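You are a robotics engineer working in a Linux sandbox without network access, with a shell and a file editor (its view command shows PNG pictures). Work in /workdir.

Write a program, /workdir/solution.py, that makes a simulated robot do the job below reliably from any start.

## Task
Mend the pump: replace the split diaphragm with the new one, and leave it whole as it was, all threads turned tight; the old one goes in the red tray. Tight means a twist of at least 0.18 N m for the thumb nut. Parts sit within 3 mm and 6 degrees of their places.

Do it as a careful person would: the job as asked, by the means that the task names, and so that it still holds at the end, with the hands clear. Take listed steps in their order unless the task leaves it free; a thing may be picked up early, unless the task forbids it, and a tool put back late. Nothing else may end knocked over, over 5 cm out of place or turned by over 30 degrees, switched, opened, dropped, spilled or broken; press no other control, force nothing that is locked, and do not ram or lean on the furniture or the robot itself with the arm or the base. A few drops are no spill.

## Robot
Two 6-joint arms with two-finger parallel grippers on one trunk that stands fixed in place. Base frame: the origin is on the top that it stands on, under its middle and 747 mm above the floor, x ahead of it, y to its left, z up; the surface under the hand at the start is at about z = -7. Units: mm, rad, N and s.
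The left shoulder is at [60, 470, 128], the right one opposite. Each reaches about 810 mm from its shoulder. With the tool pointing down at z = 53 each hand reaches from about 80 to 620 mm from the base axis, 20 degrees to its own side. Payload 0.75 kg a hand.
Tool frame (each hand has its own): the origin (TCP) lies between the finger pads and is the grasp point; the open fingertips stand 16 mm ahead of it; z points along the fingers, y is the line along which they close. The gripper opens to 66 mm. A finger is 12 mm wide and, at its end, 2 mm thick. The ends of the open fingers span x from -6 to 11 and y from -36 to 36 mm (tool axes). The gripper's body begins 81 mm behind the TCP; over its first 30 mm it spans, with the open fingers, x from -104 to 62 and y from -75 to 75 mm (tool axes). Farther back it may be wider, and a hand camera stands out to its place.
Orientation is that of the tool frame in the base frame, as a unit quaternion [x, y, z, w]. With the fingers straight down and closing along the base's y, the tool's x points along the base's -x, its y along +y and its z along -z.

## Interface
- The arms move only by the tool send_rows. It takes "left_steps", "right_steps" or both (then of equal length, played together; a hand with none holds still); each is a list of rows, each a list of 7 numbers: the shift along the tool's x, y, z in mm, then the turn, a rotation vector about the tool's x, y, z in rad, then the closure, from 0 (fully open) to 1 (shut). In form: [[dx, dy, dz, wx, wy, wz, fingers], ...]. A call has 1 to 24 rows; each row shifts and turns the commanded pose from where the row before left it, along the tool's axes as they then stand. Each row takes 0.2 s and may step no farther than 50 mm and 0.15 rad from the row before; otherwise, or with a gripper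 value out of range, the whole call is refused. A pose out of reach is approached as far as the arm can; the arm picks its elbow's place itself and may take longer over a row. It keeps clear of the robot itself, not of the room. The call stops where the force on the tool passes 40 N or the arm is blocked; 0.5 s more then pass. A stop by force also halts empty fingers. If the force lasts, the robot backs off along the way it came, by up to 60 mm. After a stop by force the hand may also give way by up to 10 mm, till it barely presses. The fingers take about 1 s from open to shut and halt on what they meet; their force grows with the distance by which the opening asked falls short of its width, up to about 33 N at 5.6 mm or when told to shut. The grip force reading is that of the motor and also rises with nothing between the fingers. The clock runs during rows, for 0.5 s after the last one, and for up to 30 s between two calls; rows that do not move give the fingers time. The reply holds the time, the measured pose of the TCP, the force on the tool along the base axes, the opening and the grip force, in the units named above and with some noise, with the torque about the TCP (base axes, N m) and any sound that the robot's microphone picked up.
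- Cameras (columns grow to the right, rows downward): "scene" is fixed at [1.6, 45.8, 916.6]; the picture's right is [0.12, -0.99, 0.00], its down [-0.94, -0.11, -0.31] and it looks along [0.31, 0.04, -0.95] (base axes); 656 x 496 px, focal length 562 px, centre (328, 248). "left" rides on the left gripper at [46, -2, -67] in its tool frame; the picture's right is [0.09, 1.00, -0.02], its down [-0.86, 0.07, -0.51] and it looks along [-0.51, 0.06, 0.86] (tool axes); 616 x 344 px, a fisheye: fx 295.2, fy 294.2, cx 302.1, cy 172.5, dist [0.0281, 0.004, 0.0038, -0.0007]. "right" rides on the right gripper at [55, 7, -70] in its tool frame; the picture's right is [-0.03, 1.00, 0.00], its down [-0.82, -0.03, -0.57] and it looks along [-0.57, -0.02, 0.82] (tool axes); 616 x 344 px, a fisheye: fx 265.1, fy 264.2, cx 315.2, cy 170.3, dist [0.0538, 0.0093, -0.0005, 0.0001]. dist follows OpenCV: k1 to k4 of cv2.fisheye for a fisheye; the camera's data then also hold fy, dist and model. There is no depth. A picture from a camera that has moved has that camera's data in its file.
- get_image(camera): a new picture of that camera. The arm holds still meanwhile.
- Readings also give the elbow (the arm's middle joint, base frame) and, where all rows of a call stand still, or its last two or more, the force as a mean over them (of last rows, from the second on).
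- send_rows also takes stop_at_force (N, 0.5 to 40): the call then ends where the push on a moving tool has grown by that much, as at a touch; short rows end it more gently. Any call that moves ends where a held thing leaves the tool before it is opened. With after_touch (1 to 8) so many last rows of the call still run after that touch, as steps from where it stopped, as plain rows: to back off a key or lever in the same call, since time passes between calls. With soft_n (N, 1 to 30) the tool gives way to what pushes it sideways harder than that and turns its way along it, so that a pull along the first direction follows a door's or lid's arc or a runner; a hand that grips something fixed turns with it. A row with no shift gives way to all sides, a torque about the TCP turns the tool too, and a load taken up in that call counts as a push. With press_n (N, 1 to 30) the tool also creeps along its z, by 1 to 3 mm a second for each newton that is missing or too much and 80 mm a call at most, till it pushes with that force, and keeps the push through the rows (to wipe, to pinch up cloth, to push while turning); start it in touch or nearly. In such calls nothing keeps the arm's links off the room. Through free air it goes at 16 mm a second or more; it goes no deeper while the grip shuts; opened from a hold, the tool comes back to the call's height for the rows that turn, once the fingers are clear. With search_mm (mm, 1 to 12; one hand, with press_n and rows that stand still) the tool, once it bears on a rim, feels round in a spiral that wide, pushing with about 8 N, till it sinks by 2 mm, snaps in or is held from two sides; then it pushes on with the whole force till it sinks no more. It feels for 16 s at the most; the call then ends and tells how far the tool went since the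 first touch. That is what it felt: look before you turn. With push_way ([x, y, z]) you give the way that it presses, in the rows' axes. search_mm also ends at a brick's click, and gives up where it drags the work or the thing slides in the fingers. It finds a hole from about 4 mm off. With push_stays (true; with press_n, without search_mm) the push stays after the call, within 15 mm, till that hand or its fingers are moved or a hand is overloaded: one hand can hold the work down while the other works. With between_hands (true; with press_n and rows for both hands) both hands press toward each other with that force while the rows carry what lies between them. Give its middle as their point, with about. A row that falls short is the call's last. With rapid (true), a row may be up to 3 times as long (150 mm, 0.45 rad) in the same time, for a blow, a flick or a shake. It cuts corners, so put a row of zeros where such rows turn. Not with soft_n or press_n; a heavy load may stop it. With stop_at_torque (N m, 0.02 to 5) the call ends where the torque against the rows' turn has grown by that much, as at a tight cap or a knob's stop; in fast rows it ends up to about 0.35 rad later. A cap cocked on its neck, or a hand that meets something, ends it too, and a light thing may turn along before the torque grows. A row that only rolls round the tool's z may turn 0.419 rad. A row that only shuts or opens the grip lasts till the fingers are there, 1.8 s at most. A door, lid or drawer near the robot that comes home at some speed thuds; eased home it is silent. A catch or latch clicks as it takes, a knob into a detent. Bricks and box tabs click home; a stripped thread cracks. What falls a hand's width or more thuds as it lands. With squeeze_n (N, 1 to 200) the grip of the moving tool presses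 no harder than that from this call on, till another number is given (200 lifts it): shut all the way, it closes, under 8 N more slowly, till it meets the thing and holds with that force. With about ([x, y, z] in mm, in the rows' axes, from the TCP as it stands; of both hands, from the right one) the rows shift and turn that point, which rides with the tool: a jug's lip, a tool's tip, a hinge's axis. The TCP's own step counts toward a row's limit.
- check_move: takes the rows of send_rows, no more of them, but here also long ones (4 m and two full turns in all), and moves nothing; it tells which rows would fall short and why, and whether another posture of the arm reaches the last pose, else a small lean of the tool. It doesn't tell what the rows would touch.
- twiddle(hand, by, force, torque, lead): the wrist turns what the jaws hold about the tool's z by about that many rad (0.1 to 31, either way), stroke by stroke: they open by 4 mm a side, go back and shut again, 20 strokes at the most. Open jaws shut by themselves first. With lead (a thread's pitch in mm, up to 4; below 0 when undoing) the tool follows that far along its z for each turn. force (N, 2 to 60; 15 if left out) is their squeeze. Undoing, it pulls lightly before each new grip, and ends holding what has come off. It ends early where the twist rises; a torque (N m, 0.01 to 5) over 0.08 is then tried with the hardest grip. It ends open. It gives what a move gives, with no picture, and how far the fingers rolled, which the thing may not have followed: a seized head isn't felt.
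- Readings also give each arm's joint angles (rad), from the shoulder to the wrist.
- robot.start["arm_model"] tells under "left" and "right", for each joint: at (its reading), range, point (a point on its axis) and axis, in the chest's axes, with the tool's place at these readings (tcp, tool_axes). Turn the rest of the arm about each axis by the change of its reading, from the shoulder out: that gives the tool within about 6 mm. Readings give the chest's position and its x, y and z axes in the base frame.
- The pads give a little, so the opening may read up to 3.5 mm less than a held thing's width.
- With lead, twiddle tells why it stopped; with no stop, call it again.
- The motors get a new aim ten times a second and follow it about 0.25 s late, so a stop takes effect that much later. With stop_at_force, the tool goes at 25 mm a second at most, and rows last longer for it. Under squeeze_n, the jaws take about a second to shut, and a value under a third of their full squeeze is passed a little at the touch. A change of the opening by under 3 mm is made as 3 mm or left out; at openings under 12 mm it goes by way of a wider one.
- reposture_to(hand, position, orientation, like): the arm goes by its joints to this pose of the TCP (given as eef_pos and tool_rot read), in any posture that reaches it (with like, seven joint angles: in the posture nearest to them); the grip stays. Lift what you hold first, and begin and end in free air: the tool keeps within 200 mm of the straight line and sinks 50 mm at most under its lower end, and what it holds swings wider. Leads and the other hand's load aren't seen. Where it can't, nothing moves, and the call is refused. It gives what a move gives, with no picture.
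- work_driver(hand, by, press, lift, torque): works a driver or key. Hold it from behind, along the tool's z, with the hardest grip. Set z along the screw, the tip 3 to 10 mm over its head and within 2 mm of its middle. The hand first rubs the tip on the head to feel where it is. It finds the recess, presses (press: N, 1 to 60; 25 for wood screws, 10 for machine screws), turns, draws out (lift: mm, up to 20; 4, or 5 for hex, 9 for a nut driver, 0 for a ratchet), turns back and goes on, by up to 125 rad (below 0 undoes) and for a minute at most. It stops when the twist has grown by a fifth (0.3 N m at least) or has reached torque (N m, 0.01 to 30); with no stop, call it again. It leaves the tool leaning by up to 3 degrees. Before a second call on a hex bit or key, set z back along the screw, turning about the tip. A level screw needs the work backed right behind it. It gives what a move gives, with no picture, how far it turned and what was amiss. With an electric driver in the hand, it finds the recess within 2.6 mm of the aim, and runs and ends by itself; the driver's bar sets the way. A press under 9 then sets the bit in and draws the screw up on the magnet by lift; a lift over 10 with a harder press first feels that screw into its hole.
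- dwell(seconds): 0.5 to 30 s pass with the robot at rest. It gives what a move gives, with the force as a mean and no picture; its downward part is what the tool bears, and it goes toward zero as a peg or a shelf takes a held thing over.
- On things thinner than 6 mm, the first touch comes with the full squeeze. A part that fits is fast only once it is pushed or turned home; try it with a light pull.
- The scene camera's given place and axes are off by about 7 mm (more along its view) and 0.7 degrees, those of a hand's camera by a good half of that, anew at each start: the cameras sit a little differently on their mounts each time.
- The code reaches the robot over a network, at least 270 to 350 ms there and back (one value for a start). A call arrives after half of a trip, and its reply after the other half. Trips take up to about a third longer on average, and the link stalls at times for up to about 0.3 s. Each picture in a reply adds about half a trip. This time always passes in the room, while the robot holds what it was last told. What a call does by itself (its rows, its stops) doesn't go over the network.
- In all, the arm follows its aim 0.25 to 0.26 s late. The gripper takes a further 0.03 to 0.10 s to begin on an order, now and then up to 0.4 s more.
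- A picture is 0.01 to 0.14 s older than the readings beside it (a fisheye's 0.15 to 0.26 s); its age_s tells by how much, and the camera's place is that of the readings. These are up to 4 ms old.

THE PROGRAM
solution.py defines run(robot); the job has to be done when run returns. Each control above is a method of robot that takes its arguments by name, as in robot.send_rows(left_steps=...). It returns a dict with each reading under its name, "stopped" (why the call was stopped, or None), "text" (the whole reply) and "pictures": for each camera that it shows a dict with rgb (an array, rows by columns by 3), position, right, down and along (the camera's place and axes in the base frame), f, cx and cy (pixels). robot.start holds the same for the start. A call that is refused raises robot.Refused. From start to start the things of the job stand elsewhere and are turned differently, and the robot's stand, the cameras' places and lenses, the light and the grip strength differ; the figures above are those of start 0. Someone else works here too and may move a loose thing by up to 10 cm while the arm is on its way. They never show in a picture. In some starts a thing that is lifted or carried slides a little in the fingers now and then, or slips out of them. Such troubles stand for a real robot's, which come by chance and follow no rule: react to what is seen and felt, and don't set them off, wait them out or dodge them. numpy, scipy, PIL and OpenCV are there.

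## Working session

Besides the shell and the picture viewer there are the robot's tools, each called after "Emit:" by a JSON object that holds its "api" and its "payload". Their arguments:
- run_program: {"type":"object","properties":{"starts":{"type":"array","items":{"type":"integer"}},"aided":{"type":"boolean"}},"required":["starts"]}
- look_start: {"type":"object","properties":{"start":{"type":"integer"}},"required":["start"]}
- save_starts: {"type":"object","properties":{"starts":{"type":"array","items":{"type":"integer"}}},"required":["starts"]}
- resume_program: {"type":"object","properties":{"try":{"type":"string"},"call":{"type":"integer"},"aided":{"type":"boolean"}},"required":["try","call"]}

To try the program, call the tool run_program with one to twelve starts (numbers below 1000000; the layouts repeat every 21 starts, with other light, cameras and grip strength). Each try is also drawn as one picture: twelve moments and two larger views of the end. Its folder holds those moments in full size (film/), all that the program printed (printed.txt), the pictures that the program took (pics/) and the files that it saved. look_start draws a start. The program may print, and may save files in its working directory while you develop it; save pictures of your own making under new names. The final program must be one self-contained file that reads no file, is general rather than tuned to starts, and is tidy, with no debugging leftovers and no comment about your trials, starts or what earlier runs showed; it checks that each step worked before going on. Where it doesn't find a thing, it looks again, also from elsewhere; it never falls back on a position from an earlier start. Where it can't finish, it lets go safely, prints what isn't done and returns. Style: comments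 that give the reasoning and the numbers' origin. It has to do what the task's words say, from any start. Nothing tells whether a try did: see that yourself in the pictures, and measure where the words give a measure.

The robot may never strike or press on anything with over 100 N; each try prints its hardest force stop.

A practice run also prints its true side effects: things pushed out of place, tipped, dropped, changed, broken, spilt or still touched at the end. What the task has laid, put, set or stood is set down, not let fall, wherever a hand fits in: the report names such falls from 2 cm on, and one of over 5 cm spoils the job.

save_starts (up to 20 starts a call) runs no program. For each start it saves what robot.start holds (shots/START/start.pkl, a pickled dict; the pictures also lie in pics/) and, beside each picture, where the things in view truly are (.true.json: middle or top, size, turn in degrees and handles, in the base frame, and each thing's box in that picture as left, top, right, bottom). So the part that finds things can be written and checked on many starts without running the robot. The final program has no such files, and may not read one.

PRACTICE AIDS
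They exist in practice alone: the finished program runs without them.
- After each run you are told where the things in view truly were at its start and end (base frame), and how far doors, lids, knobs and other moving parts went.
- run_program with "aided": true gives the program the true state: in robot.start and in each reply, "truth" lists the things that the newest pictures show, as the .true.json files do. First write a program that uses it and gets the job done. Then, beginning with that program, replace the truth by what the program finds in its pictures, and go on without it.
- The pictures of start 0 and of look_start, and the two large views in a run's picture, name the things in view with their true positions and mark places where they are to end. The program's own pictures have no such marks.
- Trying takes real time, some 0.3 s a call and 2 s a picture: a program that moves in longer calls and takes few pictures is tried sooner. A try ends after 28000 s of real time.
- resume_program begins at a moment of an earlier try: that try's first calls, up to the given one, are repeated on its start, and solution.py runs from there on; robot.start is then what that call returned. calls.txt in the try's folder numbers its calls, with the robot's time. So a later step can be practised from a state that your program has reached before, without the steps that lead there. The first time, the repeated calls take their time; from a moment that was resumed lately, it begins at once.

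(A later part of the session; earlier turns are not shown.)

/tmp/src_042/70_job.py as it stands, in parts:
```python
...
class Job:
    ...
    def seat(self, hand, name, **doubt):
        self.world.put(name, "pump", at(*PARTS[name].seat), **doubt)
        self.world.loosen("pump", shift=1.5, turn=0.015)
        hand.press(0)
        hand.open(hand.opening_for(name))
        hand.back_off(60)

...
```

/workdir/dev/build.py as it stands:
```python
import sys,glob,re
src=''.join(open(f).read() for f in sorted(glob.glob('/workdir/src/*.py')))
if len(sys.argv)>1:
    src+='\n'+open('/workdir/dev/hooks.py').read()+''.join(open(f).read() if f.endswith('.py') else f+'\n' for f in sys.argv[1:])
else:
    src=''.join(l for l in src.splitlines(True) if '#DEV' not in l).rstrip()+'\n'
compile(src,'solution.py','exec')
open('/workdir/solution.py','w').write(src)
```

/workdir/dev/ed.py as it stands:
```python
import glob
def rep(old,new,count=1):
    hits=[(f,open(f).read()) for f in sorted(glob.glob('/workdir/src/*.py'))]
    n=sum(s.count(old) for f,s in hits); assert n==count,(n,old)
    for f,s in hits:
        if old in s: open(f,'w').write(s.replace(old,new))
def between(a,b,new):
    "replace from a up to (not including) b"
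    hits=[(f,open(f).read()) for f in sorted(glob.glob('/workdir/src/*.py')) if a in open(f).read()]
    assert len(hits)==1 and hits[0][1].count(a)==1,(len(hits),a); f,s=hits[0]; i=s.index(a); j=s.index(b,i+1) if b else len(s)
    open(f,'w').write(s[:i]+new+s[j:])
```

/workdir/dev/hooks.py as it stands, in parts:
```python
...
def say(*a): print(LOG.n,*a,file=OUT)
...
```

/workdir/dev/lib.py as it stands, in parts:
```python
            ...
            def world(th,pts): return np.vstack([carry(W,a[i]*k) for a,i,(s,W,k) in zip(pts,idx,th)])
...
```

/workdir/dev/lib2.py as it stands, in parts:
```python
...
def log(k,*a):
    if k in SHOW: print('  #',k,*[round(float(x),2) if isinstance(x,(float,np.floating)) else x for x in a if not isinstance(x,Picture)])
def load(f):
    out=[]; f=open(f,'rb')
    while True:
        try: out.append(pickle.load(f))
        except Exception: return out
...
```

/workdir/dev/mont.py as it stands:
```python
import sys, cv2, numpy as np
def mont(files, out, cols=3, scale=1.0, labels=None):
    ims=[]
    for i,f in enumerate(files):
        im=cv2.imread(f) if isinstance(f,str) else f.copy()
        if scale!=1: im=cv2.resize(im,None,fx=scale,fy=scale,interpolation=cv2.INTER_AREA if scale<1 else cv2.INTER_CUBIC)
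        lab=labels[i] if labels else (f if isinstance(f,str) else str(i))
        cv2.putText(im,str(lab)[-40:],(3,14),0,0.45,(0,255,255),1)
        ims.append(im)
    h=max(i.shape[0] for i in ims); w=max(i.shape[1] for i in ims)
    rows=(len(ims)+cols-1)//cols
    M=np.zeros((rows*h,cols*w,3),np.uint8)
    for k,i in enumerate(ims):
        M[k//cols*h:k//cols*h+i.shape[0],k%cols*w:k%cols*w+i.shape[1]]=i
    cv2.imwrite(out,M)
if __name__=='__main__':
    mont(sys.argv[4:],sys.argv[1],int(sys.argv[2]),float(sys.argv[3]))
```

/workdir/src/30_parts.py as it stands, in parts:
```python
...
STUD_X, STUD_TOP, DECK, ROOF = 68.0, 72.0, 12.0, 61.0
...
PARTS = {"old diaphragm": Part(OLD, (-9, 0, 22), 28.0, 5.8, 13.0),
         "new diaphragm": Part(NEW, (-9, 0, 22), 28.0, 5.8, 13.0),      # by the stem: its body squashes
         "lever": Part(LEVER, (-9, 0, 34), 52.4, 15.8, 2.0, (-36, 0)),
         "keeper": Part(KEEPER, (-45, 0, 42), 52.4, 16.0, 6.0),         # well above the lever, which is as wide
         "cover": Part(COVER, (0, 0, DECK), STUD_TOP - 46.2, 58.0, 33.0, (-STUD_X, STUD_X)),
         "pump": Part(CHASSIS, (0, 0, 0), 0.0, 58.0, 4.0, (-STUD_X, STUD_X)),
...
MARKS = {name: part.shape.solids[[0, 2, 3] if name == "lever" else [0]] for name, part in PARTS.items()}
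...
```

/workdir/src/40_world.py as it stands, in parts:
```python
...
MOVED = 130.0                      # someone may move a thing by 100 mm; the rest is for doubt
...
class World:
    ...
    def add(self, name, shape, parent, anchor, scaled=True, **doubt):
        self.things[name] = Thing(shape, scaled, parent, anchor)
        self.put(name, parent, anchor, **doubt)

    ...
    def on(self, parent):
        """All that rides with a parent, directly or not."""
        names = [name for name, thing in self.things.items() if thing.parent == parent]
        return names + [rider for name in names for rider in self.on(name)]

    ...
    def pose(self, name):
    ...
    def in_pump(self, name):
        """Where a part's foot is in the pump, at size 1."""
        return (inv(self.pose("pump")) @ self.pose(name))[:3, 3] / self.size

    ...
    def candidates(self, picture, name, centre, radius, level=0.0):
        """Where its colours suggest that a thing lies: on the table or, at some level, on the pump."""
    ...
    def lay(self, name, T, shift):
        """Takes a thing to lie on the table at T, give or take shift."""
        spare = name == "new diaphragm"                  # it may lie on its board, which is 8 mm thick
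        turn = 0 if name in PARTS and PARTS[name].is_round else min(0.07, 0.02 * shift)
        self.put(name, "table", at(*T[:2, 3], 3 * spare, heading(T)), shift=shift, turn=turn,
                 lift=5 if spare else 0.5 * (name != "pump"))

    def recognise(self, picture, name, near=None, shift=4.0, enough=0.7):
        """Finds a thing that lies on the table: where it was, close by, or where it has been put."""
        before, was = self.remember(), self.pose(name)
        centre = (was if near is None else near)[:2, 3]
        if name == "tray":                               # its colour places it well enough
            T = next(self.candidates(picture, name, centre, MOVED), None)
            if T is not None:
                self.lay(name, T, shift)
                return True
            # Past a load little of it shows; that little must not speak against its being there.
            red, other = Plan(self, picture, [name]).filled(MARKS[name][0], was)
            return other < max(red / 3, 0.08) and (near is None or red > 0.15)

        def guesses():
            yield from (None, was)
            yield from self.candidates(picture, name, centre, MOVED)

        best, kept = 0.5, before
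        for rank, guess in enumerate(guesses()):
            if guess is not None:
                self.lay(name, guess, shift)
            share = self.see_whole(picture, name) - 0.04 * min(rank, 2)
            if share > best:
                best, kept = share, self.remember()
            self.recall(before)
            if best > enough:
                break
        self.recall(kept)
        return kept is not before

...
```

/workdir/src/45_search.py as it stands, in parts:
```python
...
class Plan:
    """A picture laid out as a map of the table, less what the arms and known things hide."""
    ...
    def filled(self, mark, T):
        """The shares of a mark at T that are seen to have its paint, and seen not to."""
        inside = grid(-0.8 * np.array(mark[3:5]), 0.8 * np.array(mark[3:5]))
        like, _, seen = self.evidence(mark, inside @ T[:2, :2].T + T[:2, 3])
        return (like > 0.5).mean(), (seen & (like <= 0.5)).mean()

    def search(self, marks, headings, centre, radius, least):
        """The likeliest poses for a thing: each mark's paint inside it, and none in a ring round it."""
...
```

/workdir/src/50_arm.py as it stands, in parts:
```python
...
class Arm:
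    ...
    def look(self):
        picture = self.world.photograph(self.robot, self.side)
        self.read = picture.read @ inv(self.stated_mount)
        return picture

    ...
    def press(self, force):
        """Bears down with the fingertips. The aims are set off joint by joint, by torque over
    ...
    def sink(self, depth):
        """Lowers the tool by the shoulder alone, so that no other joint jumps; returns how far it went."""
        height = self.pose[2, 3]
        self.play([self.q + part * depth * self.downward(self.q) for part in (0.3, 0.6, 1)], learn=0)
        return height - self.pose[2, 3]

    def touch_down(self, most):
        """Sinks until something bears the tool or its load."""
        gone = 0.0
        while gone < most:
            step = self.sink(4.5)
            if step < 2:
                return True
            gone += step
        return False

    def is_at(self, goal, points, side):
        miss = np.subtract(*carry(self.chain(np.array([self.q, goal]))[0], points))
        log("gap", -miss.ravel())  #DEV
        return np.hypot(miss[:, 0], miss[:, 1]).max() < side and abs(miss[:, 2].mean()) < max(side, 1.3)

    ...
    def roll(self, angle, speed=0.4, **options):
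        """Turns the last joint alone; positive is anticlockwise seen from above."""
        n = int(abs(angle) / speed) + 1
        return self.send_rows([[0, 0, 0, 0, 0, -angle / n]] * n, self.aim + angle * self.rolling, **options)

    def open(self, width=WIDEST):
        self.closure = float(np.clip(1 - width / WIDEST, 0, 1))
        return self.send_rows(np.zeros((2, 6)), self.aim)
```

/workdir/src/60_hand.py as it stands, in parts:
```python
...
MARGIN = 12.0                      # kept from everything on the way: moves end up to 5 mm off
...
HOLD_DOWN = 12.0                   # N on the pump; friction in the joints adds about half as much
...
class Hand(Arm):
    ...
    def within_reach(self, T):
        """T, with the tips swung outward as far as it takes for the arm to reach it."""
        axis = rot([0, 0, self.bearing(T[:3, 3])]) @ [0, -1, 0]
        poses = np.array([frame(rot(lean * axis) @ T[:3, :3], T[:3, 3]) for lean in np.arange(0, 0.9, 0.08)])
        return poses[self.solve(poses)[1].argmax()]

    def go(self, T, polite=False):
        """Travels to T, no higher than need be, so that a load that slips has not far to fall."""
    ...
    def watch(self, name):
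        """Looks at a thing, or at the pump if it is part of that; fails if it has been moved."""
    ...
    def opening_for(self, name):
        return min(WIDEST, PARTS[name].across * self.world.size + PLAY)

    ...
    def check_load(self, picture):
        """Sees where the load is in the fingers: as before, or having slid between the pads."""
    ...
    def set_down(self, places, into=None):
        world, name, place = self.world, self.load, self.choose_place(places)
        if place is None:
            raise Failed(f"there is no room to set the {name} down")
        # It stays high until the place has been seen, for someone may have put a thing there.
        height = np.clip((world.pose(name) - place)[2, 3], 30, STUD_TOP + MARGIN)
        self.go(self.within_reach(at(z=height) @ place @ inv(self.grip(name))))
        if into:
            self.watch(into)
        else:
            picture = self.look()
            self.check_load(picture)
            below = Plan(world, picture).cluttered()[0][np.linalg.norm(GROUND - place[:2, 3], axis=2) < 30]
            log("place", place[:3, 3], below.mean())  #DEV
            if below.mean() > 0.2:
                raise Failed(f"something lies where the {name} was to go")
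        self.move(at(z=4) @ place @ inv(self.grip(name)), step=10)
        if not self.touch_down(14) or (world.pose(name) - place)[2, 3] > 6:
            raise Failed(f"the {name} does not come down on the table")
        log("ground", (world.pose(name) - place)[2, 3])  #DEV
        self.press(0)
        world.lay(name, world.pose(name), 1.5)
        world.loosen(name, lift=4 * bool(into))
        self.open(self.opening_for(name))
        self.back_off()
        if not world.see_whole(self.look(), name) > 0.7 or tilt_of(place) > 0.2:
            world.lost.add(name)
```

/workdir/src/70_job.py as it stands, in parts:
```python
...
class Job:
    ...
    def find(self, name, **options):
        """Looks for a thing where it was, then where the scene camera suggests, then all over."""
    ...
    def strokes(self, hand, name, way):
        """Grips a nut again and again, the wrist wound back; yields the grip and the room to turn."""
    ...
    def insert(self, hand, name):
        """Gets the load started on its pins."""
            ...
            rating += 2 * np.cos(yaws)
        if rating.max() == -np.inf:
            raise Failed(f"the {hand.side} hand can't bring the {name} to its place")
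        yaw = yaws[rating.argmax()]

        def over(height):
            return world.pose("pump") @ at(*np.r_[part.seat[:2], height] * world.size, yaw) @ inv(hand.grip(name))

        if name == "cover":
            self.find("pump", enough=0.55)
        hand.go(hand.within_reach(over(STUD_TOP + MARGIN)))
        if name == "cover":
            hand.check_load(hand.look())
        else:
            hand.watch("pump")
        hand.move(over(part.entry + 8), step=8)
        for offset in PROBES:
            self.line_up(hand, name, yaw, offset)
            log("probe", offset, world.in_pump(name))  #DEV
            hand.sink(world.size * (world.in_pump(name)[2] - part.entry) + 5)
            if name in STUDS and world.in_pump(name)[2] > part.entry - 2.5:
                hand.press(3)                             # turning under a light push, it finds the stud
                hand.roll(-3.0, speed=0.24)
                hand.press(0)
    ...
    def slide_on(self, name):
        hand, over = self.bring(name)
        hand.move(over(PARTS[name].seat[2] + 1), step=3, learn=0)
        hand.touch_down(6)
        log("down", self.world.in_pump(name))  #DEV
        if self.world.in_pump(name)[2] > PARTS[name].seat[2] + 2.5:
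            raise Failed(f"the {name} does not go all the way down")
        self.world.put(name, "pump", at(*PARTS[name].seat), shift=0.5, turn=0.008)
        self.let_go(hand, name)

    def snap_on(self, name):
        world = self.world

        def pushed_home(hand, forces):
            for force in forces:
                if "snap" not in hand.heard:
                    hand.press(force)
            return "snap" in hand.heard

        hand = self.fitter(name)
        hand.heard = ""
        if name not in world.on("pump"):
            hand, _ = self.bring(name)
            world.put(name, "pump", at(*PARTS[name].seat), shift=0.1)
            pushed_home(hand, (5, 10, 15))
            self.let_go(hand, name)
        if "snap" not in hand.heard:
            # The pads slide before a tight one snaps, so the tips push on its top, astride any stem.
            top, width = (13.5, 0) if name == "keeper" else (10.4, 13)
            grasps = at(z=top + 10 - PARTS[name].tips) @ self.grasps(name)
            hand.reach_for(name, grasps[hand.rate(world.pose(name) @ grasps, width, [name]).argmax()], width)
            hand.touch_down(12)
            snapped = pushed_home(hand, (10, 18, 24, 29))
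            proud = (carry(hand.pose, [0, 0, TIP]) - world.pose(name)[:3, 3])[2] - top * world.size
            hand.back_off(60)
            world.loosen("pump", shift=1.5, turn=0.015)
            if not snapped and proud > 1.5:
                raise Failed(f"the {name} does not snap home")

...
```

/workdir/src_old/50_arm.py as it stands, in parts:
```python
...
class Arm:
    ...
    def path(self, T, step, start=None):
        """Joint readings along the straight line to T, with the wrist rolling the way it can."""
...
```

View /workdir/view/a.jpg

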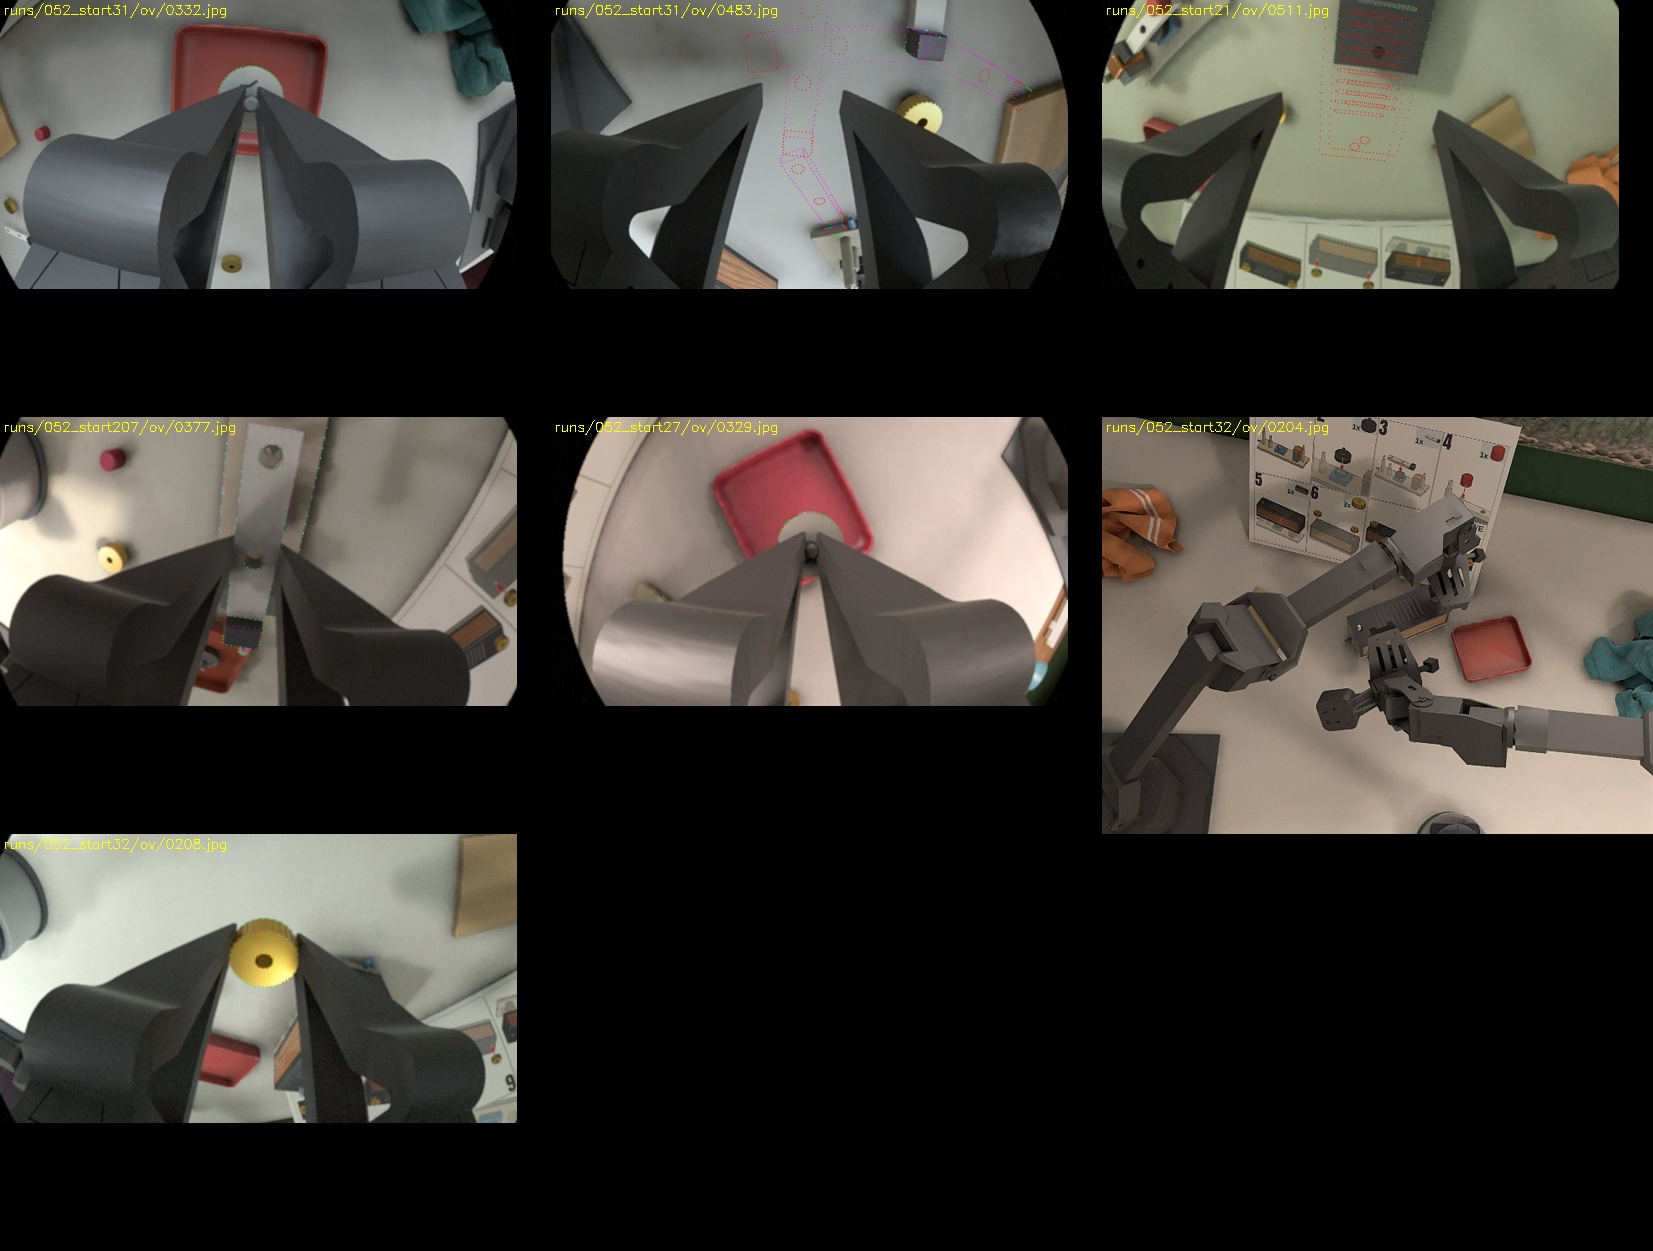

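```bash
cd /workdir && cat > dev/shares.py <<'E'
import glob,re,sys,collections,numpy as np
H=collections.defaultdict(list); low=[]
for f in sorted(sum((glob.glob(f'/workdir/runs/{r}*/out.txt') for r in sys.argv[1:]),[])):
    last='';seen=set()
    for l in open(f):
        m=re.match(r'(\d+) [\d.]+s . (\S+)',l)
        if m: last=m[2].split('<')[-1]
        m=re.match(r'(\d+)    see ([a-z ]+) ([\d.]+) ',l)
        if m and (m[1],m[2]) not in seen and last!='views':
            seen.add((m[1],m[2])); n=m[2].replace('near ','').replace('far ',''); held=' in left' in l or ' in right' in l
            H[n+(' held' if held else ''),last].append(float(m[3]))
for k,v in sorted(H.items()):
    if len(v)>5: print(k,len(v),np.sort(v)[:7],np.median(v))
E
python3 dev/shares.py 045 050 052
```

```text
('cover', 'back_off') 54 [0.65 0.69 0.72 0.74 0.74 0.75 0.82] 0.98
('cover', 'insert') 28 [0.77 0.8  0.81 0.82 0.83 0.85 0.86] 0.945
('cover', 'lift') 43 [0.53 0.59 0.75 0.76 0.77 0.77 0.78] 0.95
('cover', 'line_up') 65 [0.69 0.7  0.74 0.76 0.79 0.79 0.8 ] 0.95
('cover', 'reach_for') 354 [0.01 0.06 0.18 0.2  0.22 0.28 0.3 ] 0.97
('cover', 'set_down') 10 [0.71 0.76 0.78 0.78 0.79 0.9  0.92] 0.845
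('cover', 'strokes') 550 [0.38 0.45 0.46 0.46 0.48 0.49 0.51] 0.95
('cover held', 'insert') 14 [0.68 0.8  0.81 0.81 0.94 0.96 0.98] 0.98
('cover held', 'lift') 32 [0.2  0.23 0.65 0.74 0.75 0.75 0.77] 0.95
('cover held', 'line_up') 35 [0.75 0.76 0.76 0.76 0.78 0.78 0.78] 0.98
('cover held', 'set_down') 16 [0.56 0.76 0.79 0.82 0.83 0.86 0.87] 0.925
('fingers', 'calibrate') 34 [0.89 0.91 0.95 0.95 0.97 0.97 0.98] 0.99
('keeper', 'back_off') 16 [0.86 0.86 0.88 0.89 0.94 0.97 0.97] 0.97
('keeper', 'reach_for') 30 [0.79 0.81 0.83 0.84 0.9  0.92 0.94] 1.0
('keeper held', 'go') 6 [0.95 1.   1.   1.   1.   1.  ] 1.0
('keeper held', 'insert') 15 [0.94 0.95 0.95 0.95 0.95 0.96 1.  ] 1.0
('keeper held', 'lift') 31 [0.91 0.94 0.94 0.94 0.94 0.95 0.95] 1.0
('keeper held', 'line_up') 21 [0.89 0.9  0.9  0.9  0.9  0.9  0.91] 0.95
('keeper held', 'set_down') 10 [0.89 1.   1.   1.   1.   1.   1.  ] 1.0
('lever', 'back_off') 17 [0.71 0.78 0.79 0.8  0.8  0.8  0.82] 0.88
('lever', 'reach_for') 34 [0.   0.71 0.71 0.73 0.75 0.75 0.77] 0.885
('lever held', 'insert') 16 [0.6  0.78 0.8  0.84 0.84 0.85 0.86] 0.885
('lever held', 'lift') 32 [0.8  0.81 0.82 0.83 0.84 0.84 0.86] 0.91
('lever held', 'line_up') 33 [0.63 0.67 0.78 0.81 0.81 0.83 0.84] 0.88
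('lever held', 'set_down') 17 [0.3  0.44 0.78 0.84 0.85 0.87 0.87] 0.89
('new diaphragm', 'reach_for') 42 [0.84 0.87 0.89 0.89 0.91 0.92 0.93] 0.98
('new diaphragm held', 'insert') 15 [0.05 0.05 0.13 0.14 0.16 0.2  0.21] 0.22
('new diaphragm held', 'lift') 16 [0.05 0.05 0.05 0.05 0.05 0.06 0.08] 0.12000000000000001
('new diaphragm held', 'line_up') 35 [0.5  0.56 0.81 0.81 0.85 0.85 0.87] 0.93
('nut', 'back_off') 79 [0.39 0.64 0.73 0.78 0.8  0.8  0.8 ] 0.91
('nut', 'insert') 7 [0.78 0.81 0.87 0.89 0.9  0.93 0.98] 0.89
('nut', 'lift') 14 [0.33 0.78 0.8  0.86 0.88 0.88 0.89] 0.9
('nut', 'line_up') 19 [0.8  0.82 0.83 0.84 0.84 0.84 0.85] 0.87
('nut', 'reach_for') 332 [0.   0.   0.12 0.17 0.22 0.24 0.51] 0.91
('nut', 'set_down') 10 [0.38 0.87 0.89 0.89 0.91 0.92 0.93] 0.915
('nut', 'strokes') 628 [0.48 0.63 0.64 0.64 0.67 0.67 0.67] 0.91
('nut held', 'go') 6 [0.95 0.98 0.98 1.   1.   1.  ] 0.99
('nut held', 'insert') 28 [0.7  0.86 0.89 0.93 0.93 0.93 0.95] 0.98
('nut held', 'lift') 62 [0.84 0.87 0.89 0.93 0.93 0.93 0.93] 1.0
('nut held', 'line_up') 65 [0.88 0.91 0.91 0.93 0.93 0.93 0.93] 0.98
('nut held', 'set_down') 29 [0.91 0.93 0.93 0.93 0.93 0.95 0.95] 1.0
('old diaphragm', 'back_off') 23 [0.47 0.47 0.86 0.91 0.98 1.03 1.17] 1.29
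('old diaphragm', 'reach_for') 17 [0.   0.44 0.65 0.77 0.77 0.84 0.84] 0.89
('old diaphragm held', 'lift') 21 [0.07 0.08 0.08 0.11 0.11 0.8  0.88] 1.06
('old diaphragm held', 'set_down') 28 [0.07 0.08 0.08 0.11 0.11 0.22 0.79] 1.25
('pump', 'insert') 46 [0.5  0.65 0.67 0.68 0.7  0.74 0.74] 0.825
('pump', 'lift') 17 [0.64 0.7  0.73 0.74 0.75 0.79 0.8 ] 0.81
('pump', 'line_up') 89 [0.64 0.67 0.68 0.69 0.71 0.71 0.72] 0.79
('pump', 'reach_for') 168 [0.43 0.56 0.6  0.61 0.61 0.62 0.65] 0.79
```

```bash
cd /workdir && for r in 052_start21 052_start36; do grep -E "see (new|old) diaphragm .* in (left|right)" runs/$r/out.txt | sed -E 's/ at \[.*tilt ([0-9.]+) in/ t\1/; s/ s [01]\.[0-9]+//; s/ tilt [0-9]+ yaw.*//' | head -14; done; n=$(grep -E "see new diaphragm .* in (left|right)" runs/052_start21/out.txt | cut -d' ' -f1 | uniq | head -4); python3 dev/mont.py view/a.jpg 2 0.6 $(for i in $n; do printf "runs/052_start21/ov/%04d.jpg " $i; done)
```

```text
393    see old diaphragm 1.30 |u| 0.4 t0.4 left [-2.5 -0.  27.1] | err [2.2 4.9 1. ]
403    see old diaphragm 1.44 |u| 0.5 t5.0 left [-2.5  0.  27.3] | err [1.1 5.6 0.7]
424    see new diaphragm 0.05 |u| 0.2 t0.2 left [ 2.   0.  28.1] | err [1.3 4.7 0.3]
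424    see new diaphragm 0.08 |u| 0.5 t0.2 left [ 2.   0.  28.1] | err [1.3 4.7 0.3]
427    see new diaphragm 0.05 |u| 0.3 t0.8 left [ 2.  -0.  28.1] | err [ 2.6  4.4 -0. ]
427    see new diaphragm 0.10 |u| 0.6 t0.8 left [ 2.  -0.  28.1] | err [ 2.6  4.4 -0. ]
431    see new diaphragm 1.00 |u| 0.5 t0.3 left [ 1.8  0.  28.3] | err [2.8 4.  0.2]
435    see new diaphragm 0.97 |u| 0.3 t0.5 left [ 1.9  0.  28.4] | err [ 2.6  3.5 -0.4]
439    see new diaphragm 1.00 |u| 0.2 t0.3 left [ 1.9  0.  28.4] | err [3.1 3.6 0.3]
442    see new diaphragm 0.97 |u| 0.3 t0.5 left [ 1.8  0.  28.4] | err [ 3.2  4.9 -0.2]
376    see old diaphragm nan |u| 0.0 t0.5 left [-6.6  0.  26.5] 
376    see old diaphragm nan |u| 0.0 t0.5 left [-6.6  0.  26.5] 
385    see old diaphragm 1.49 |u| 0.5 t4.8 left [-6.2 -0.  26.8] | err [13.4  9.1  0.8]
408    see new diaphragm 0.05 |u| 1.0 t0.4 left [ 2.6  0.  27.5] | err [ 4.3  9.5 22.9]
408    see new diaphragm 0.15 |u| 2.4 t0.4 left [ 2.6  0.  27.5] | err [ 4.3  9.5 22.9]
411    see new diaphragm 0.22 |u| 0.7 t0.6 left [ 2.6  0.  27.5] | err [-192.7 -222.3   74.1]
411    see new diaphragm 0.47 |u| 2.5 t0.6 left [ 2.6  0.  27.5] | err [-192.7 -222.3   74.1]
415    see new diaphragm 0.90 |u| 0.8 t0.4 left [ 2.1 -0.  27.9] | err [-190.8 -224.8   29.1]
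417    see new diaphragm 0.92 |u| 0.8 t0.3 left [ 2.  -0.  28.2] | err [-191.7 -223.9   29.1]
```

View /workdir/view/a.jpg

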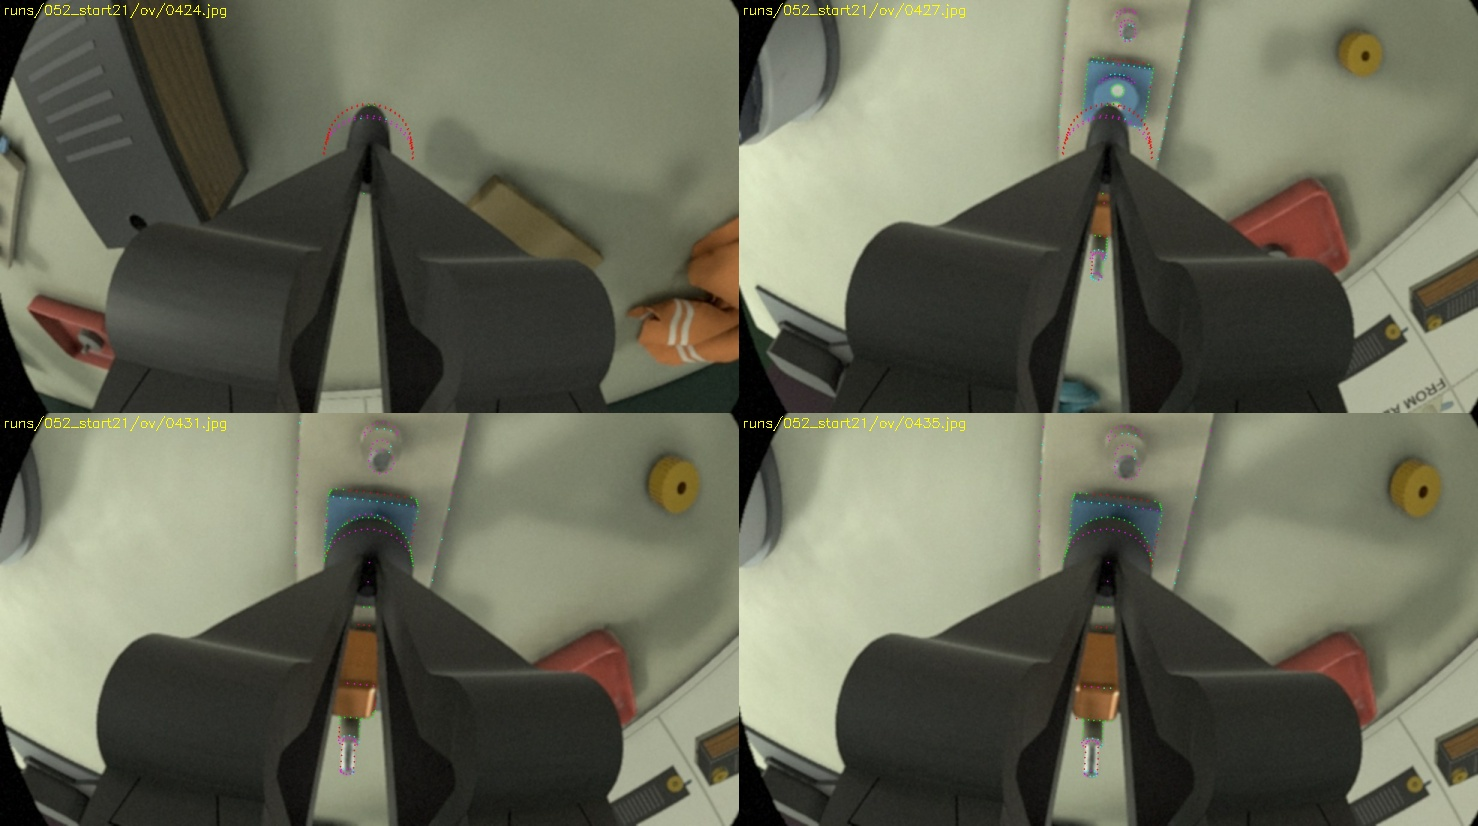

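```bash
cd /workdir/dev && python3 - <<'E'
from ed import *
between('''    def touch_down(self, most):''','''    def is_at(self''','''    def touch_down(self, gap):
        """Sinks until something bears the tool or its load; tells whether that was about `gap` lower."""
        while gap > -10:
            step = self.sink(np.clip(gap + 1, 4.5, 9))
            gap -= step
            if step < 2:
                return gap < 6
        return False

''')
rep('''        if not self.touch_down(14) or (world.pose(name) - place)[2, 3] > 6:''','''        if not self.touch_down((world.pose(name) - place)[2, 3]):''')
rep('''        hand.touch_down(6)
''','''        hand.touch_down(self.world.in_pump(name)[2] - PARTS[name].seat[2])
''')
rep("hand.touch_down(12)","hand.touch_down(8)")
between('''        if name == "tray":                               # its colour places''','''        def guesses():''','''        if name == "tray":                               # its colour places it well enough
            # Past a load too little of it may show to find it afresh; then it need only be no less red.
            red, other = Plan(self, picture, [name]).filled(MARKS[name][0], was)
            if self.on(picture.name) and other < max(red / 5, 0.07) and (near is None or red > 0.15):
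                return True
            T = next(self.candidates(picture, name, centre, MOVED), None)
            if T is not None:
                self.lay(name, T, shift)
            return T is not None

''')
rep('''        if name == "cover":
            self.find("pump", enough=0.55)
        hand.go(hand.within_reach(over(STUD_TOP + MARGIN)))
        if name == "cover":
            hand.check_load(hand.look())
        else:
            hand.watch("pump")
''','''        def come_over():
            hand.go(hand.within_reach(over(STUD_TOP + MARGIN)))
            picture, was = hand.look(), world.seat(name)
            hand.check_load(picture)
            seen = name != "cover" and world.recognise(picture, "pump", enough=0.55)
            return seen and np.linalg.norm((world.seat(name) - was)[:3, 3]) < 10

        if name == "cover" or not come_over():            # the load hides the pump, or that has been moved
            self.find("pump", enough=0.55)
            come_over()
''')
E
grep -n "def snap_on" -A32 ../src/70_job.py | tail -16; grep -h "sink<touch_down" -B1 ../runs/052_start21/out.txt | grep -v miss | cut -c1-110 | tail -22
```

```text
568-            # The pads slide before a tight one snaps, so the tips push on its top, astride any stem.
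569-            top, width = (13.5, 0) if name == "keeper" else (10.4, 13)
570-            grasps = at(z=top + 10 - PARTS[name].tips) @ self.grasps(name)
571-            hand.reach_for(name, grasps[hand.rate(world.pose(name) @ grasps, width, [name]).argmax()], width)
572-            hand.touch_down(8)
573-            snapped = pushed_home(hand, (10, 18, 24, 29))
574-            proud = (carry(hand.pose, [0, 0, TIP]) - world.pose(name)[:3, 3])[2] - top * world.size
575-            hand.back_off(60)
576-            world.loosen("pump", shift=1.5, turn=0.015)
577-            if not snapped and proud > 1.5:
578-                raise Failed(f"the {name} does not snap home")
579-
580-    def screw_on(self, name):
581-        world = self.world
582-        if name not in world.on("pump"):
583-            hand, _ = self.bring(name)
277 571.1s r sink<touch_down 5 [ 163.6 -118.1   18.1] F [ 0.1 -0.3  0.7] Mz 0.02 w 22.1   
278 572.9s r sink<touch_down 5 [ 163.6 -118.7   16.1] F [1.1 0.7 1.1] Mz -0.05 w 22.1   
279 574.8s r sink<touch_down 5 [ 162.9 -121.1   12.8] F [-2.  -7.5  0.7] Mz 0.01 w 22.1   
280 576.6s r sink<touch_down 5 [ 162.7 -121.7   10.9] F [-0.5 -3.5  2.7] Mz 0.01 w 22.1   
--
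303 625.7s l sink<touch_down 5 [296.  215.2  41.4] F [ 0.3 -0.6  0.7] Mz 0.01 w 53.4   
304 627.5s l sink<touch_down 5 [295.8 215.   40.9] F [-2.8  2.9  2.7] Mz 0.06 w 53.4   
--
341 709.5s l sink<touch_down 5 [125.2 165.1  17.8] F [-0.9  4.9  2. ] Mz 0.01 w 13.9   
342 711.4s l sink<touch_down 5 [124.8 165.8  14.9] F [-1.1  2.1  1.9] Mz 0.07 w 13.9   
343 713.2s l sink<touch_down 5 [124.6 166.8  13.2] F [-1.1  3.   1.8] Mz 0.0 w 13.9   
--
365 753.3s l sink<touch_down 5 [ 80.5 125.4  11.8] F [0.5 3.  0.6] Mz -0.01 w 14.3   
366 755.1s l sink<touch_down 5 [ 80.4 125.6  11.1] F [-0.2  5.1  8.8] Mz -0.01 w 14.3   
--
405 859.1s l sink<touch_down 5 [388.9 -25.   29.2] F [ 0.5  0.1 -0.3] Mz -0.04 w 4.4   
406 861.0s l sink<touch_down 5 [387.7 -25.   24.7] F [ 12.8 -15.2   5.6] Mz -0.07 w 4.4   
407 862.8s l sink<touch_down 5 [387.2 -24.9  24.5] F [-4.6  6.4  0.1] Mz 0.05 w 4.4   
--
472 986.4s l sink<touch_down 5 [225.5  41.4  43.2] F [ 0.7 -3.   7.1] Mz -0.03 w 14.3   
--
561 1156.0s l sink<touch_down 5 [227.3  36.2  52.3] F [ 2.1 -6.7  4.1] Mz -0.01 w 53.4   
```

```bash
cd /workdir && cat > dev/tw.py <<'E'
import glob,re,sys
for f in sorted(sum((glob.glob(f'/workdir/runs/{r}*/out.txt') for r in sys.argv[1:]),[])):
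    o=[]
    for l in open(f):
        m=re.search(r' (.) roll<tighten (\d+) .* Mz (\S+)',l)
        if m: o.append(('' if int(m[2])>3 else '+')+str(round(100*float(m[3])))+'!'*('stopped' in l)); s=m[1]
        if '# tight' in l: print(f.split('/')[3][4:].replace('start',''),s,*o[-17:]); o=[]
E
python3 dev/tw.py 050 052; python3 - <<'E'
import sys; sys.path.insert(0,'/workdir/dev')
from lib2 import *
for d in sorted(glob.glob('/workdir/runs/05[02]*')):
    L=load(d+'/log.pkl'); print(d[14:],[np.percentile([r[s+'_gripper_force'] for n,k,r in L if s+'_gripper_force' in r and 20<r[s+'_grip_width']<27]+[0],90).round(1) for s in('left','right')],end='; ')
print([t for n,k,r in L for t in r.get('truth') or [] if 'nut' in t['name']][-1])
E
```

```text
22 l 7 7 7 0 6 11 -19! +12 -28! +28 +33
22 l 0 6 3 7 3 0 2 0 -41! +39
23 l 5 6 3 7 8 -13! +18 +19 +18 +15 -24! +21 +24 +27 +26 +26
23 r 0 8 3 8 8 -14! +26 +35
33 l 4 1 4 7 1 -8! +14 -20! +22 +30 +29 +29 +29 +30 +15 +-29! +35
33 l 8 1 3 3 1 3 7 6 2 -5! +14 -36! +31 +44
9 l 1 -5 2 0 -1 -24! +19 +31 +19 +29 +31 +26 +35
9 r 7 3 3 4 4 -45! +35
207 l 6 2 2 3 1 7 -15! +9 -20! +7 -25! +25 +23 +27 +30 +27 +33
207 r 6 8 1 5 6 2 -4! +12 +-31! +37
21 l 2 2 2 -1 6 3 5 -8! +14 22 +27 +11 -29! +31 +32 +31 +36
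21 r 4 1 8 6 -1 2 4 7 3 4 8 5 2 7 -38! +37
27 l 5 6 2 8 7 2 5 -12! +12 +25 +24 +20 +20 +28 +22 +30 +30
27 r 4 1 4 6 3 8 7 4 4 3 5 6 6 -16! +22 +34
31 l 7 7 7 1 5 5 0 -1 10 16 +11 -27! +28 +26 +27 +27 +33
31 r 7 3 7 7 8 3 -19! +22 +12 -27! +33
32 l 10 6 6 2 8 -1 -17! +21 +16 +26 +21 +23 +26 +24 +26
32 l 3 4 3 8 5 4 -20! +28 +37
36 l 6 2 1 1 4 -3 -2 -1 -12! +18 +21 +23 +18 +22 +21 +26 +28
36 r 2 4 -1 4 3 -11! +18 +25 +30 +35
050_start21 [np.float64(33.4), np.float64(0.0)]; 050_start22 [np.float64(33.3), np.float64(0.0)]; 050_start23 [np.float64(33.3), np.float64(33.0)]; 050_start31 [np.float64(0.0), np.float64(0.0)]; 050_start33 [np.float64(33.4), np.float64(0.1)]; 050_start9 [np.float64(33.4), np.float64(33.0)]; 052_start207 [np.float64(33.4), np.float64(33.3)]; 052_start21 [np.float64(33.4), np.float64(33.4)]; 052_start27 [np.float64(33.3), np.float64(33.4)]; 052_start31 [np.float64(33.2), np.float64(33.4)]; 052_start32 [np.float64(33.4), np.float64(0.1)]; 052_start36 [np.float64(33.3), np.float64(33.3)]; {'name': 'thumb nut', 'centre': [120.0, -53.0, 27.0], 'size': [23.0, 23.0, 12.0], 'yaw': 84.0, 'tilt': 0, 'foot_top_z': [21.0, 33.0]}
```

```bash
cd /workdir && cat > dev/p_tight.py <<'E'
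def tr(hand,name):
    hand.look(); P=WORLD.pose(name)[:3,3]
    n=[t['yaw'] for t in LOG.truth or [] if t['name']=='thumb nut' and np.linalg.norm(P[:2]-t['centre'][:2])<30]
    c=[(t['yaw'],t['centre'],t['tilt']) for t in LOG.truth or [] if t['name']=='pump cover']
    return n,c
def tighten(self,hand,name):
    k=0; seated=False
    for grip,stroke in self.strokes(hand,name,-1):
        if not seated:
            r=hand.roll(-stroke,speed=0.24,stop_at_torque=0.08); seated=r['stopped']
            if seated:
                say('# T stop',hand.twist,round(hand.q[5],3),*tr(hand,name)); hand.other.press(HOLD_DOWN)
            continue
        say('# T grip',hand.grip(name)[:3,3],hand.width,hand.twist,*tr(hand,name))
        for i in range(9):
            hand.roll(-0.1,speed=0.05); say('# T',hand.twist,round(np.degrees(hand.q[5])),hand.width,hand.force,*tr(hand,name))
        hand.open(hand.opening_for(name)); o=[]
        for i in range(4): hand.roll(-0.1,speed=0.05); o.append(hand.twist)
        say('# T free',o)
        k+=1
        if k==3: return 0.3
Job.tighten=tighten
E
python3 dev/build.py "MAXFAIL=2;STOP=16" dev/p_tight.py; grep "## STEP 14" runs/052_start36/out.txt
```

```text
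517 ## STEP 14 screw the near nut tight t 1090.9 cpu 73
```

Emit:
{"api": "resume_program", "payload": {"try": "052_start36", "call": 517, "aided": true}}

```text
start 36: the program ran to its end; ended at 1846 s after 448 calls; force stops 0; side effects: none; picture: runs/053_start36/film.png
truly, at the start (base frame, mm): 
truly, at the end (base frame, mm): 
resume 052_start36/ck_14.pkl 0.2
838 the right arm was stopped: stopped in row 3 (right hand): the held thing left the tool; the commanded pose is now the measured one
halted
```

```bash
cd /workdir && grep -E "# T|FAIL|team" runs/053_start36/out.txt | sed -E 's/\.0([],])/\1/g' | cut -c1-120
```

```text
543 # team near nut left 50.9 43.0 3.14 0.0 0.55 [51.7 11.1 56.3]
543 # team near nut left 50.9 43.0 3.14 0.0 0.55 [51.7 11.1 56.3]
622 # T stop -0.14 -1.292 [] []
627 # T grip [ 0.9  0.  19.8] 21.7 -0.03 [] []
629 # T 0.16 -10 21.7 [-1.6  4.3  0. ] [] []
631 # T 0.17 -15 21.7 [-0.5  3.5  0. ] [] []
633 # T 0.14 -21 21.7 [-1.2  1.7  0.3] [] []
635 # T 0.2 -27 21.7 [-1.6  3.1 -0.2] [] []
637 # T 0.29 -32 21.7 [ 0.3  0.8 -0.8] [] []
639 # T 0.23 -38 21.7 [-1.3  3.   0.9] [] []
641 # T 0.22 -44 21.7 [-1.2  3.7 -0.3] [] []
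643 # T 0.27 -49 21.7 [ 0.2 -0.8 -0.1] [] []
645 # T 0.26 -55 21.7 [0.6 0.  1.5] [] []
650 # T free [0.06, 0, 0.02, 0.07]
656 # T grip [-0.7  0.1 19.4] 22.0 0.06 [] []
658 # T 0.25 -10 22.0 [0.2 0.2 0.8] [] []
660 # T 0.29 -15 22.0 [-0.4  1.2  0.1] [] []
662 # T 0.27 -21 22.0 [1.1 2.2 1. ] [] []
664 # T 0.14 -27 21.3 [-0.3  3.8  1. ] [] []
666 # T 0.27 -33 21.3 [ 1.  -0.4  1.4] [] []
668 # T 0.25 -38 21.3 [ 1.1 -0.1  1.5] [] []
670 # T 0.31 -44 21.3 [ 1.  -0.3  0.4] [] []
672 # T 0.29 -50 21.3 [ 2.   1.7 -0.7] [] []
674 # T 0.34 -55 21.3 [1.3 0.3 0.8] [] []
679 # T free [0.04, -0.03, -0.03, 0.01]
683 # T grip [-1.2 -0.5 19.5] 22.0 -0.02 [] []
685 # T 0.31 -9 22.0 [0.3 2.2 0.7] [] []
687 # T 0.38 -15 22.0 [-0.6  1.9  0.7] [] []
689 # T 0.33 -21 22.0 [1.6 1.5 0.8] [] []
691 # T 0.23 -27 21.7 [1.  2.4 1.5] [] []
693 # T 0.22 -32 21.3 [2.5 0.4 1.9] [] []
695 # T 0.27 -38 21.3 [ 1.3 -0.4  2.7] [] []
697 # T 0.37 -43 21.3 [2.1 1.1 0.4] [] []
699 # T 0.39 -49 21.3 [ 1.   1.4 -0.9] [] []
701 # T 0.36 -55 21.3 [1.5 0.5 0.7] [] []
706 # T free [0.02, -0.03, -0.03, 0.08]
736 # team far nut right 55.54 17.05 5.76 0.0 0.8 [-55.4  -0.   68.3]
736 # team far nut right 55.54 17.05 5.76 0.0 0.8 [-55.4  -0.   68.3]
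786 # T stop -0.16 2.621 [] [(-47, [205, 52, 28], 0)]
792 # T grip [ 0.6 -0.5 18. ] 21.3 0.02 [] [(-47, [205, 52, 28], 0)]
794 # T 0.36 -156 21.3 [-1.4 -4.8 -0.1] [] [(-47, [205, 52, 28], 0)]
796 # T 0.4 -151 21.3 [ 0.7 -4.   2.5] [] [(-47, [205, 52, 28], 0)]
798 # T 0.37 -145 21.7 [-2.4 -7.5  0.1] [] [(-47, [205, 52, 28], 0)]
800 # T 0.15 -138 21.7 [ 1.2  1.1 -0.3] [] [(-47, [205, 52, 28], 0)]
802 # T 0.07 -133 21.3 [ 2.7  1.9 -0.3] [] [(-47, [205, 52, 28], 0)]
804 # T 0.2 -127 21.0 [3.  3.8 2.1] [] [(-47, [205, 52, 28], 0)]
806 # T 0.1 -121 20.6 [3.3 2.1 2.3] [] [(-47, [205, 52, 28], 0)]
808 # T -0.04 -114 19.2 [3.5 4.  4.2] [] [(-47, [205, 52, 28], 0)]
810 # T 0.13 -109 18.5 [4.3 2.8 4.8] [] [(-47, [205, 52, 28], 0)]
815 # T free [0.04, 0.08, 0.04, 0.02]
821 # T grip [ 0.  -0.4 20.4] 21.7 -0.01 [] [(-47, [205, 52, 28], 0)]
823 # T 0.14 -156 21.3 [2.6 1.5 1.4] [] [(-47, [205, 52, 28], 0)]
825 # T 0.32 -150 21.3 [1.2 0.9 2.1] [] [(-47, [205, 52, 28], 0)]
827 # T 0.36 -145 21.3 [ 0.2 -3.7 -0.1] [] [(-47, [205, 52, 28], 0)]
829 # T 0.39 -139 21.7 [ 0.8 -1.5  1.4] [] [(-47, [205, 52, 28], 0)]
831 # T 0.08 -133 21.3 [1.5 0.8 0.5] [] [(-47, [205, 52, 28], 0)]
833 # T 0.16 -127 21.0 [ 1.  -0.1  1.6] [] [(-47, [205, 52, 28], 0)]
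835 # T 0.32 -122 21.0 [ 1.9 -1.7  1.5] [] [(-47, [205, 52, 28], 0)]
837 # T 0.02 -115 19.6 [-0.8 -8.6  1. ] [] [(-47, [205, 52, 28], 0)]
838 # FAILED the right arm was stopped: stopped in row 3 (right hand): the held thing left the tool; the commanded pose 
849 # team far nut right 65.06 38.73 6.02 0.0 0.8 [-55.5  -0.   68.4]
849 # team far nut right 65.06 38.73 6.02 0.0 0.8 [-55.5  -0.   68.4]
872 # T stop -0.19 -2.704 [] [(-47, [205, 52, 28], 0)]
878 # T grip [ 0.1 -0.5 18.3] 21.3 -0.01 [] [(-47, [205, 52, 28], 0)]
880 # T 0.32 -152 21.3 [1.5 4.  0.8] [] [(-47, [205, 52, 28], 0)]
882 # T 0.43 -147 21.3 [-1.9 -4.6  0. ] [] [(-47, [205, 52, 28], 0)]
884 # T 0.4 -141 21.3 [-0.2 -5.1  0.2] [] [(-47, [205, 52, 28], 0)]
886 # T 0.39 -135 21.7 [-1.1 -5.8 -0.7] [] [(-47, [205, 52, 28], 0)]
888 # T 0.18 -129 21.3 [-0.9 -1.5 -0.1] [] [(-47, [205, 52, 28], 0)]
890 # T 0.21 -123 21.0 [ 0.5 -3.8 -0.8] [] [(-47, [205, 52, 28], 0)]
892 # T 0.29 -118 21.0 [ 0.2 -4.3  0. ] [] [(-47, [205, 52, 28], 0)]
894 # T 0.26 -112 20.3 [-1.3 -8.9  0.3] [] [(-47, [205, 52, 28], 0)]
896 # T 0.04 -105 18.9 [ 1.9 -2.5  3.5] [] [(-47, [205, 52, 28], 0)]
901 # T free [0.01, 0.06, 0.02, 0.04]
908 # T grip [ 0.3 -0.2 20.1] 22.0 0.0 [] [(-47, [205, 52, 28], 0)]
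910 # T 0.07 -151 21.3 [1.7 1.2 1.2] [] [(-47, [205, 52, 28], 0)]
912 # T 0.22 -146 21.3 [2.1 3.2 2.7] [] [(-47, [205, 52, 28], 0)]
914 # T 0.4 -141 21.3 [-1.4 -5.4  1.2] [] [(-47, [205, 52, 28], 0)]
916 # T 0.41 -135 21.3 [-0.8 -5.4  0.2] [] [(-47, [205, 52, 28], 0)]
918 # T 0.13 -128 21.3 [-1.7 -5.6 -0.6] [] [(-47, [205, 52, 28], 0)]
920 # T 0.19 -123 21.0 [2.5 1.3 6.1] [] [(-47, [205, 52, 28], 0)]
922 # T 0.35 -118 20.6 [ 1.3 -2.6  2.1] [] [(-47, [205, 52, 28], 0)]
924 # T 0.22 -112 20.3 [-2.3 -9.3  0.1] [] [(-47, [205, 52, 28], 0)]
926 # T 0.02 -105 18.9 [3.9 0.2 8.3] [] [(-47, [205, 52, 28], 0)]
931 # T free [0.05, 0.05, 0.05, 0.08]
937 # T grip [ 0.2 -0.4 17.9] 22.0 0.03 [] [(-47, [205, 52, 28], 0)]
939 # T 0.19 -151 21.7 [-0.1 -1.4  1.5] [] [(-47, [205, 52, 28], 0)]
941 # T 0.16 -145 21.3 [3.5 5.  1.4] [] [(-47, [205, 52, 28], 0)]
943 # T 0.3 -140 21.3 [0.4 1.3 3.1] [] [(-47, [205, 52, 28], 0)]
945 # T 0.34 -135 21.3 [3.4 6.4 2.9] [] [(-47, [205, 52, 28], 0)]
947 # T 0.29 -129 21.7 [2.9 3.1 2.2] [] [(-47, [205, 52, 28], 0)]
949 # T 0.16 -122 21.3 [2.  1.  3.1] [] [(-47, [205, 52, 28], 0)]
951 # T 0.25 -117 21.0 [1.9 1.  4.8] [] [(-47, [205, 52, 28], 0)]
953 # T 0.27 -111 20.6 [3.8 2.5 5.1] [] [(-47, [205, 52, 28], 0)]
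955 # T -0.01 -105 19.6 [ 2.7 -2.1  1.9] [] [(-47, [205, 52, 28], 0)]
960 # T free [0.05, 0.06, 0.05, 0.04]
```

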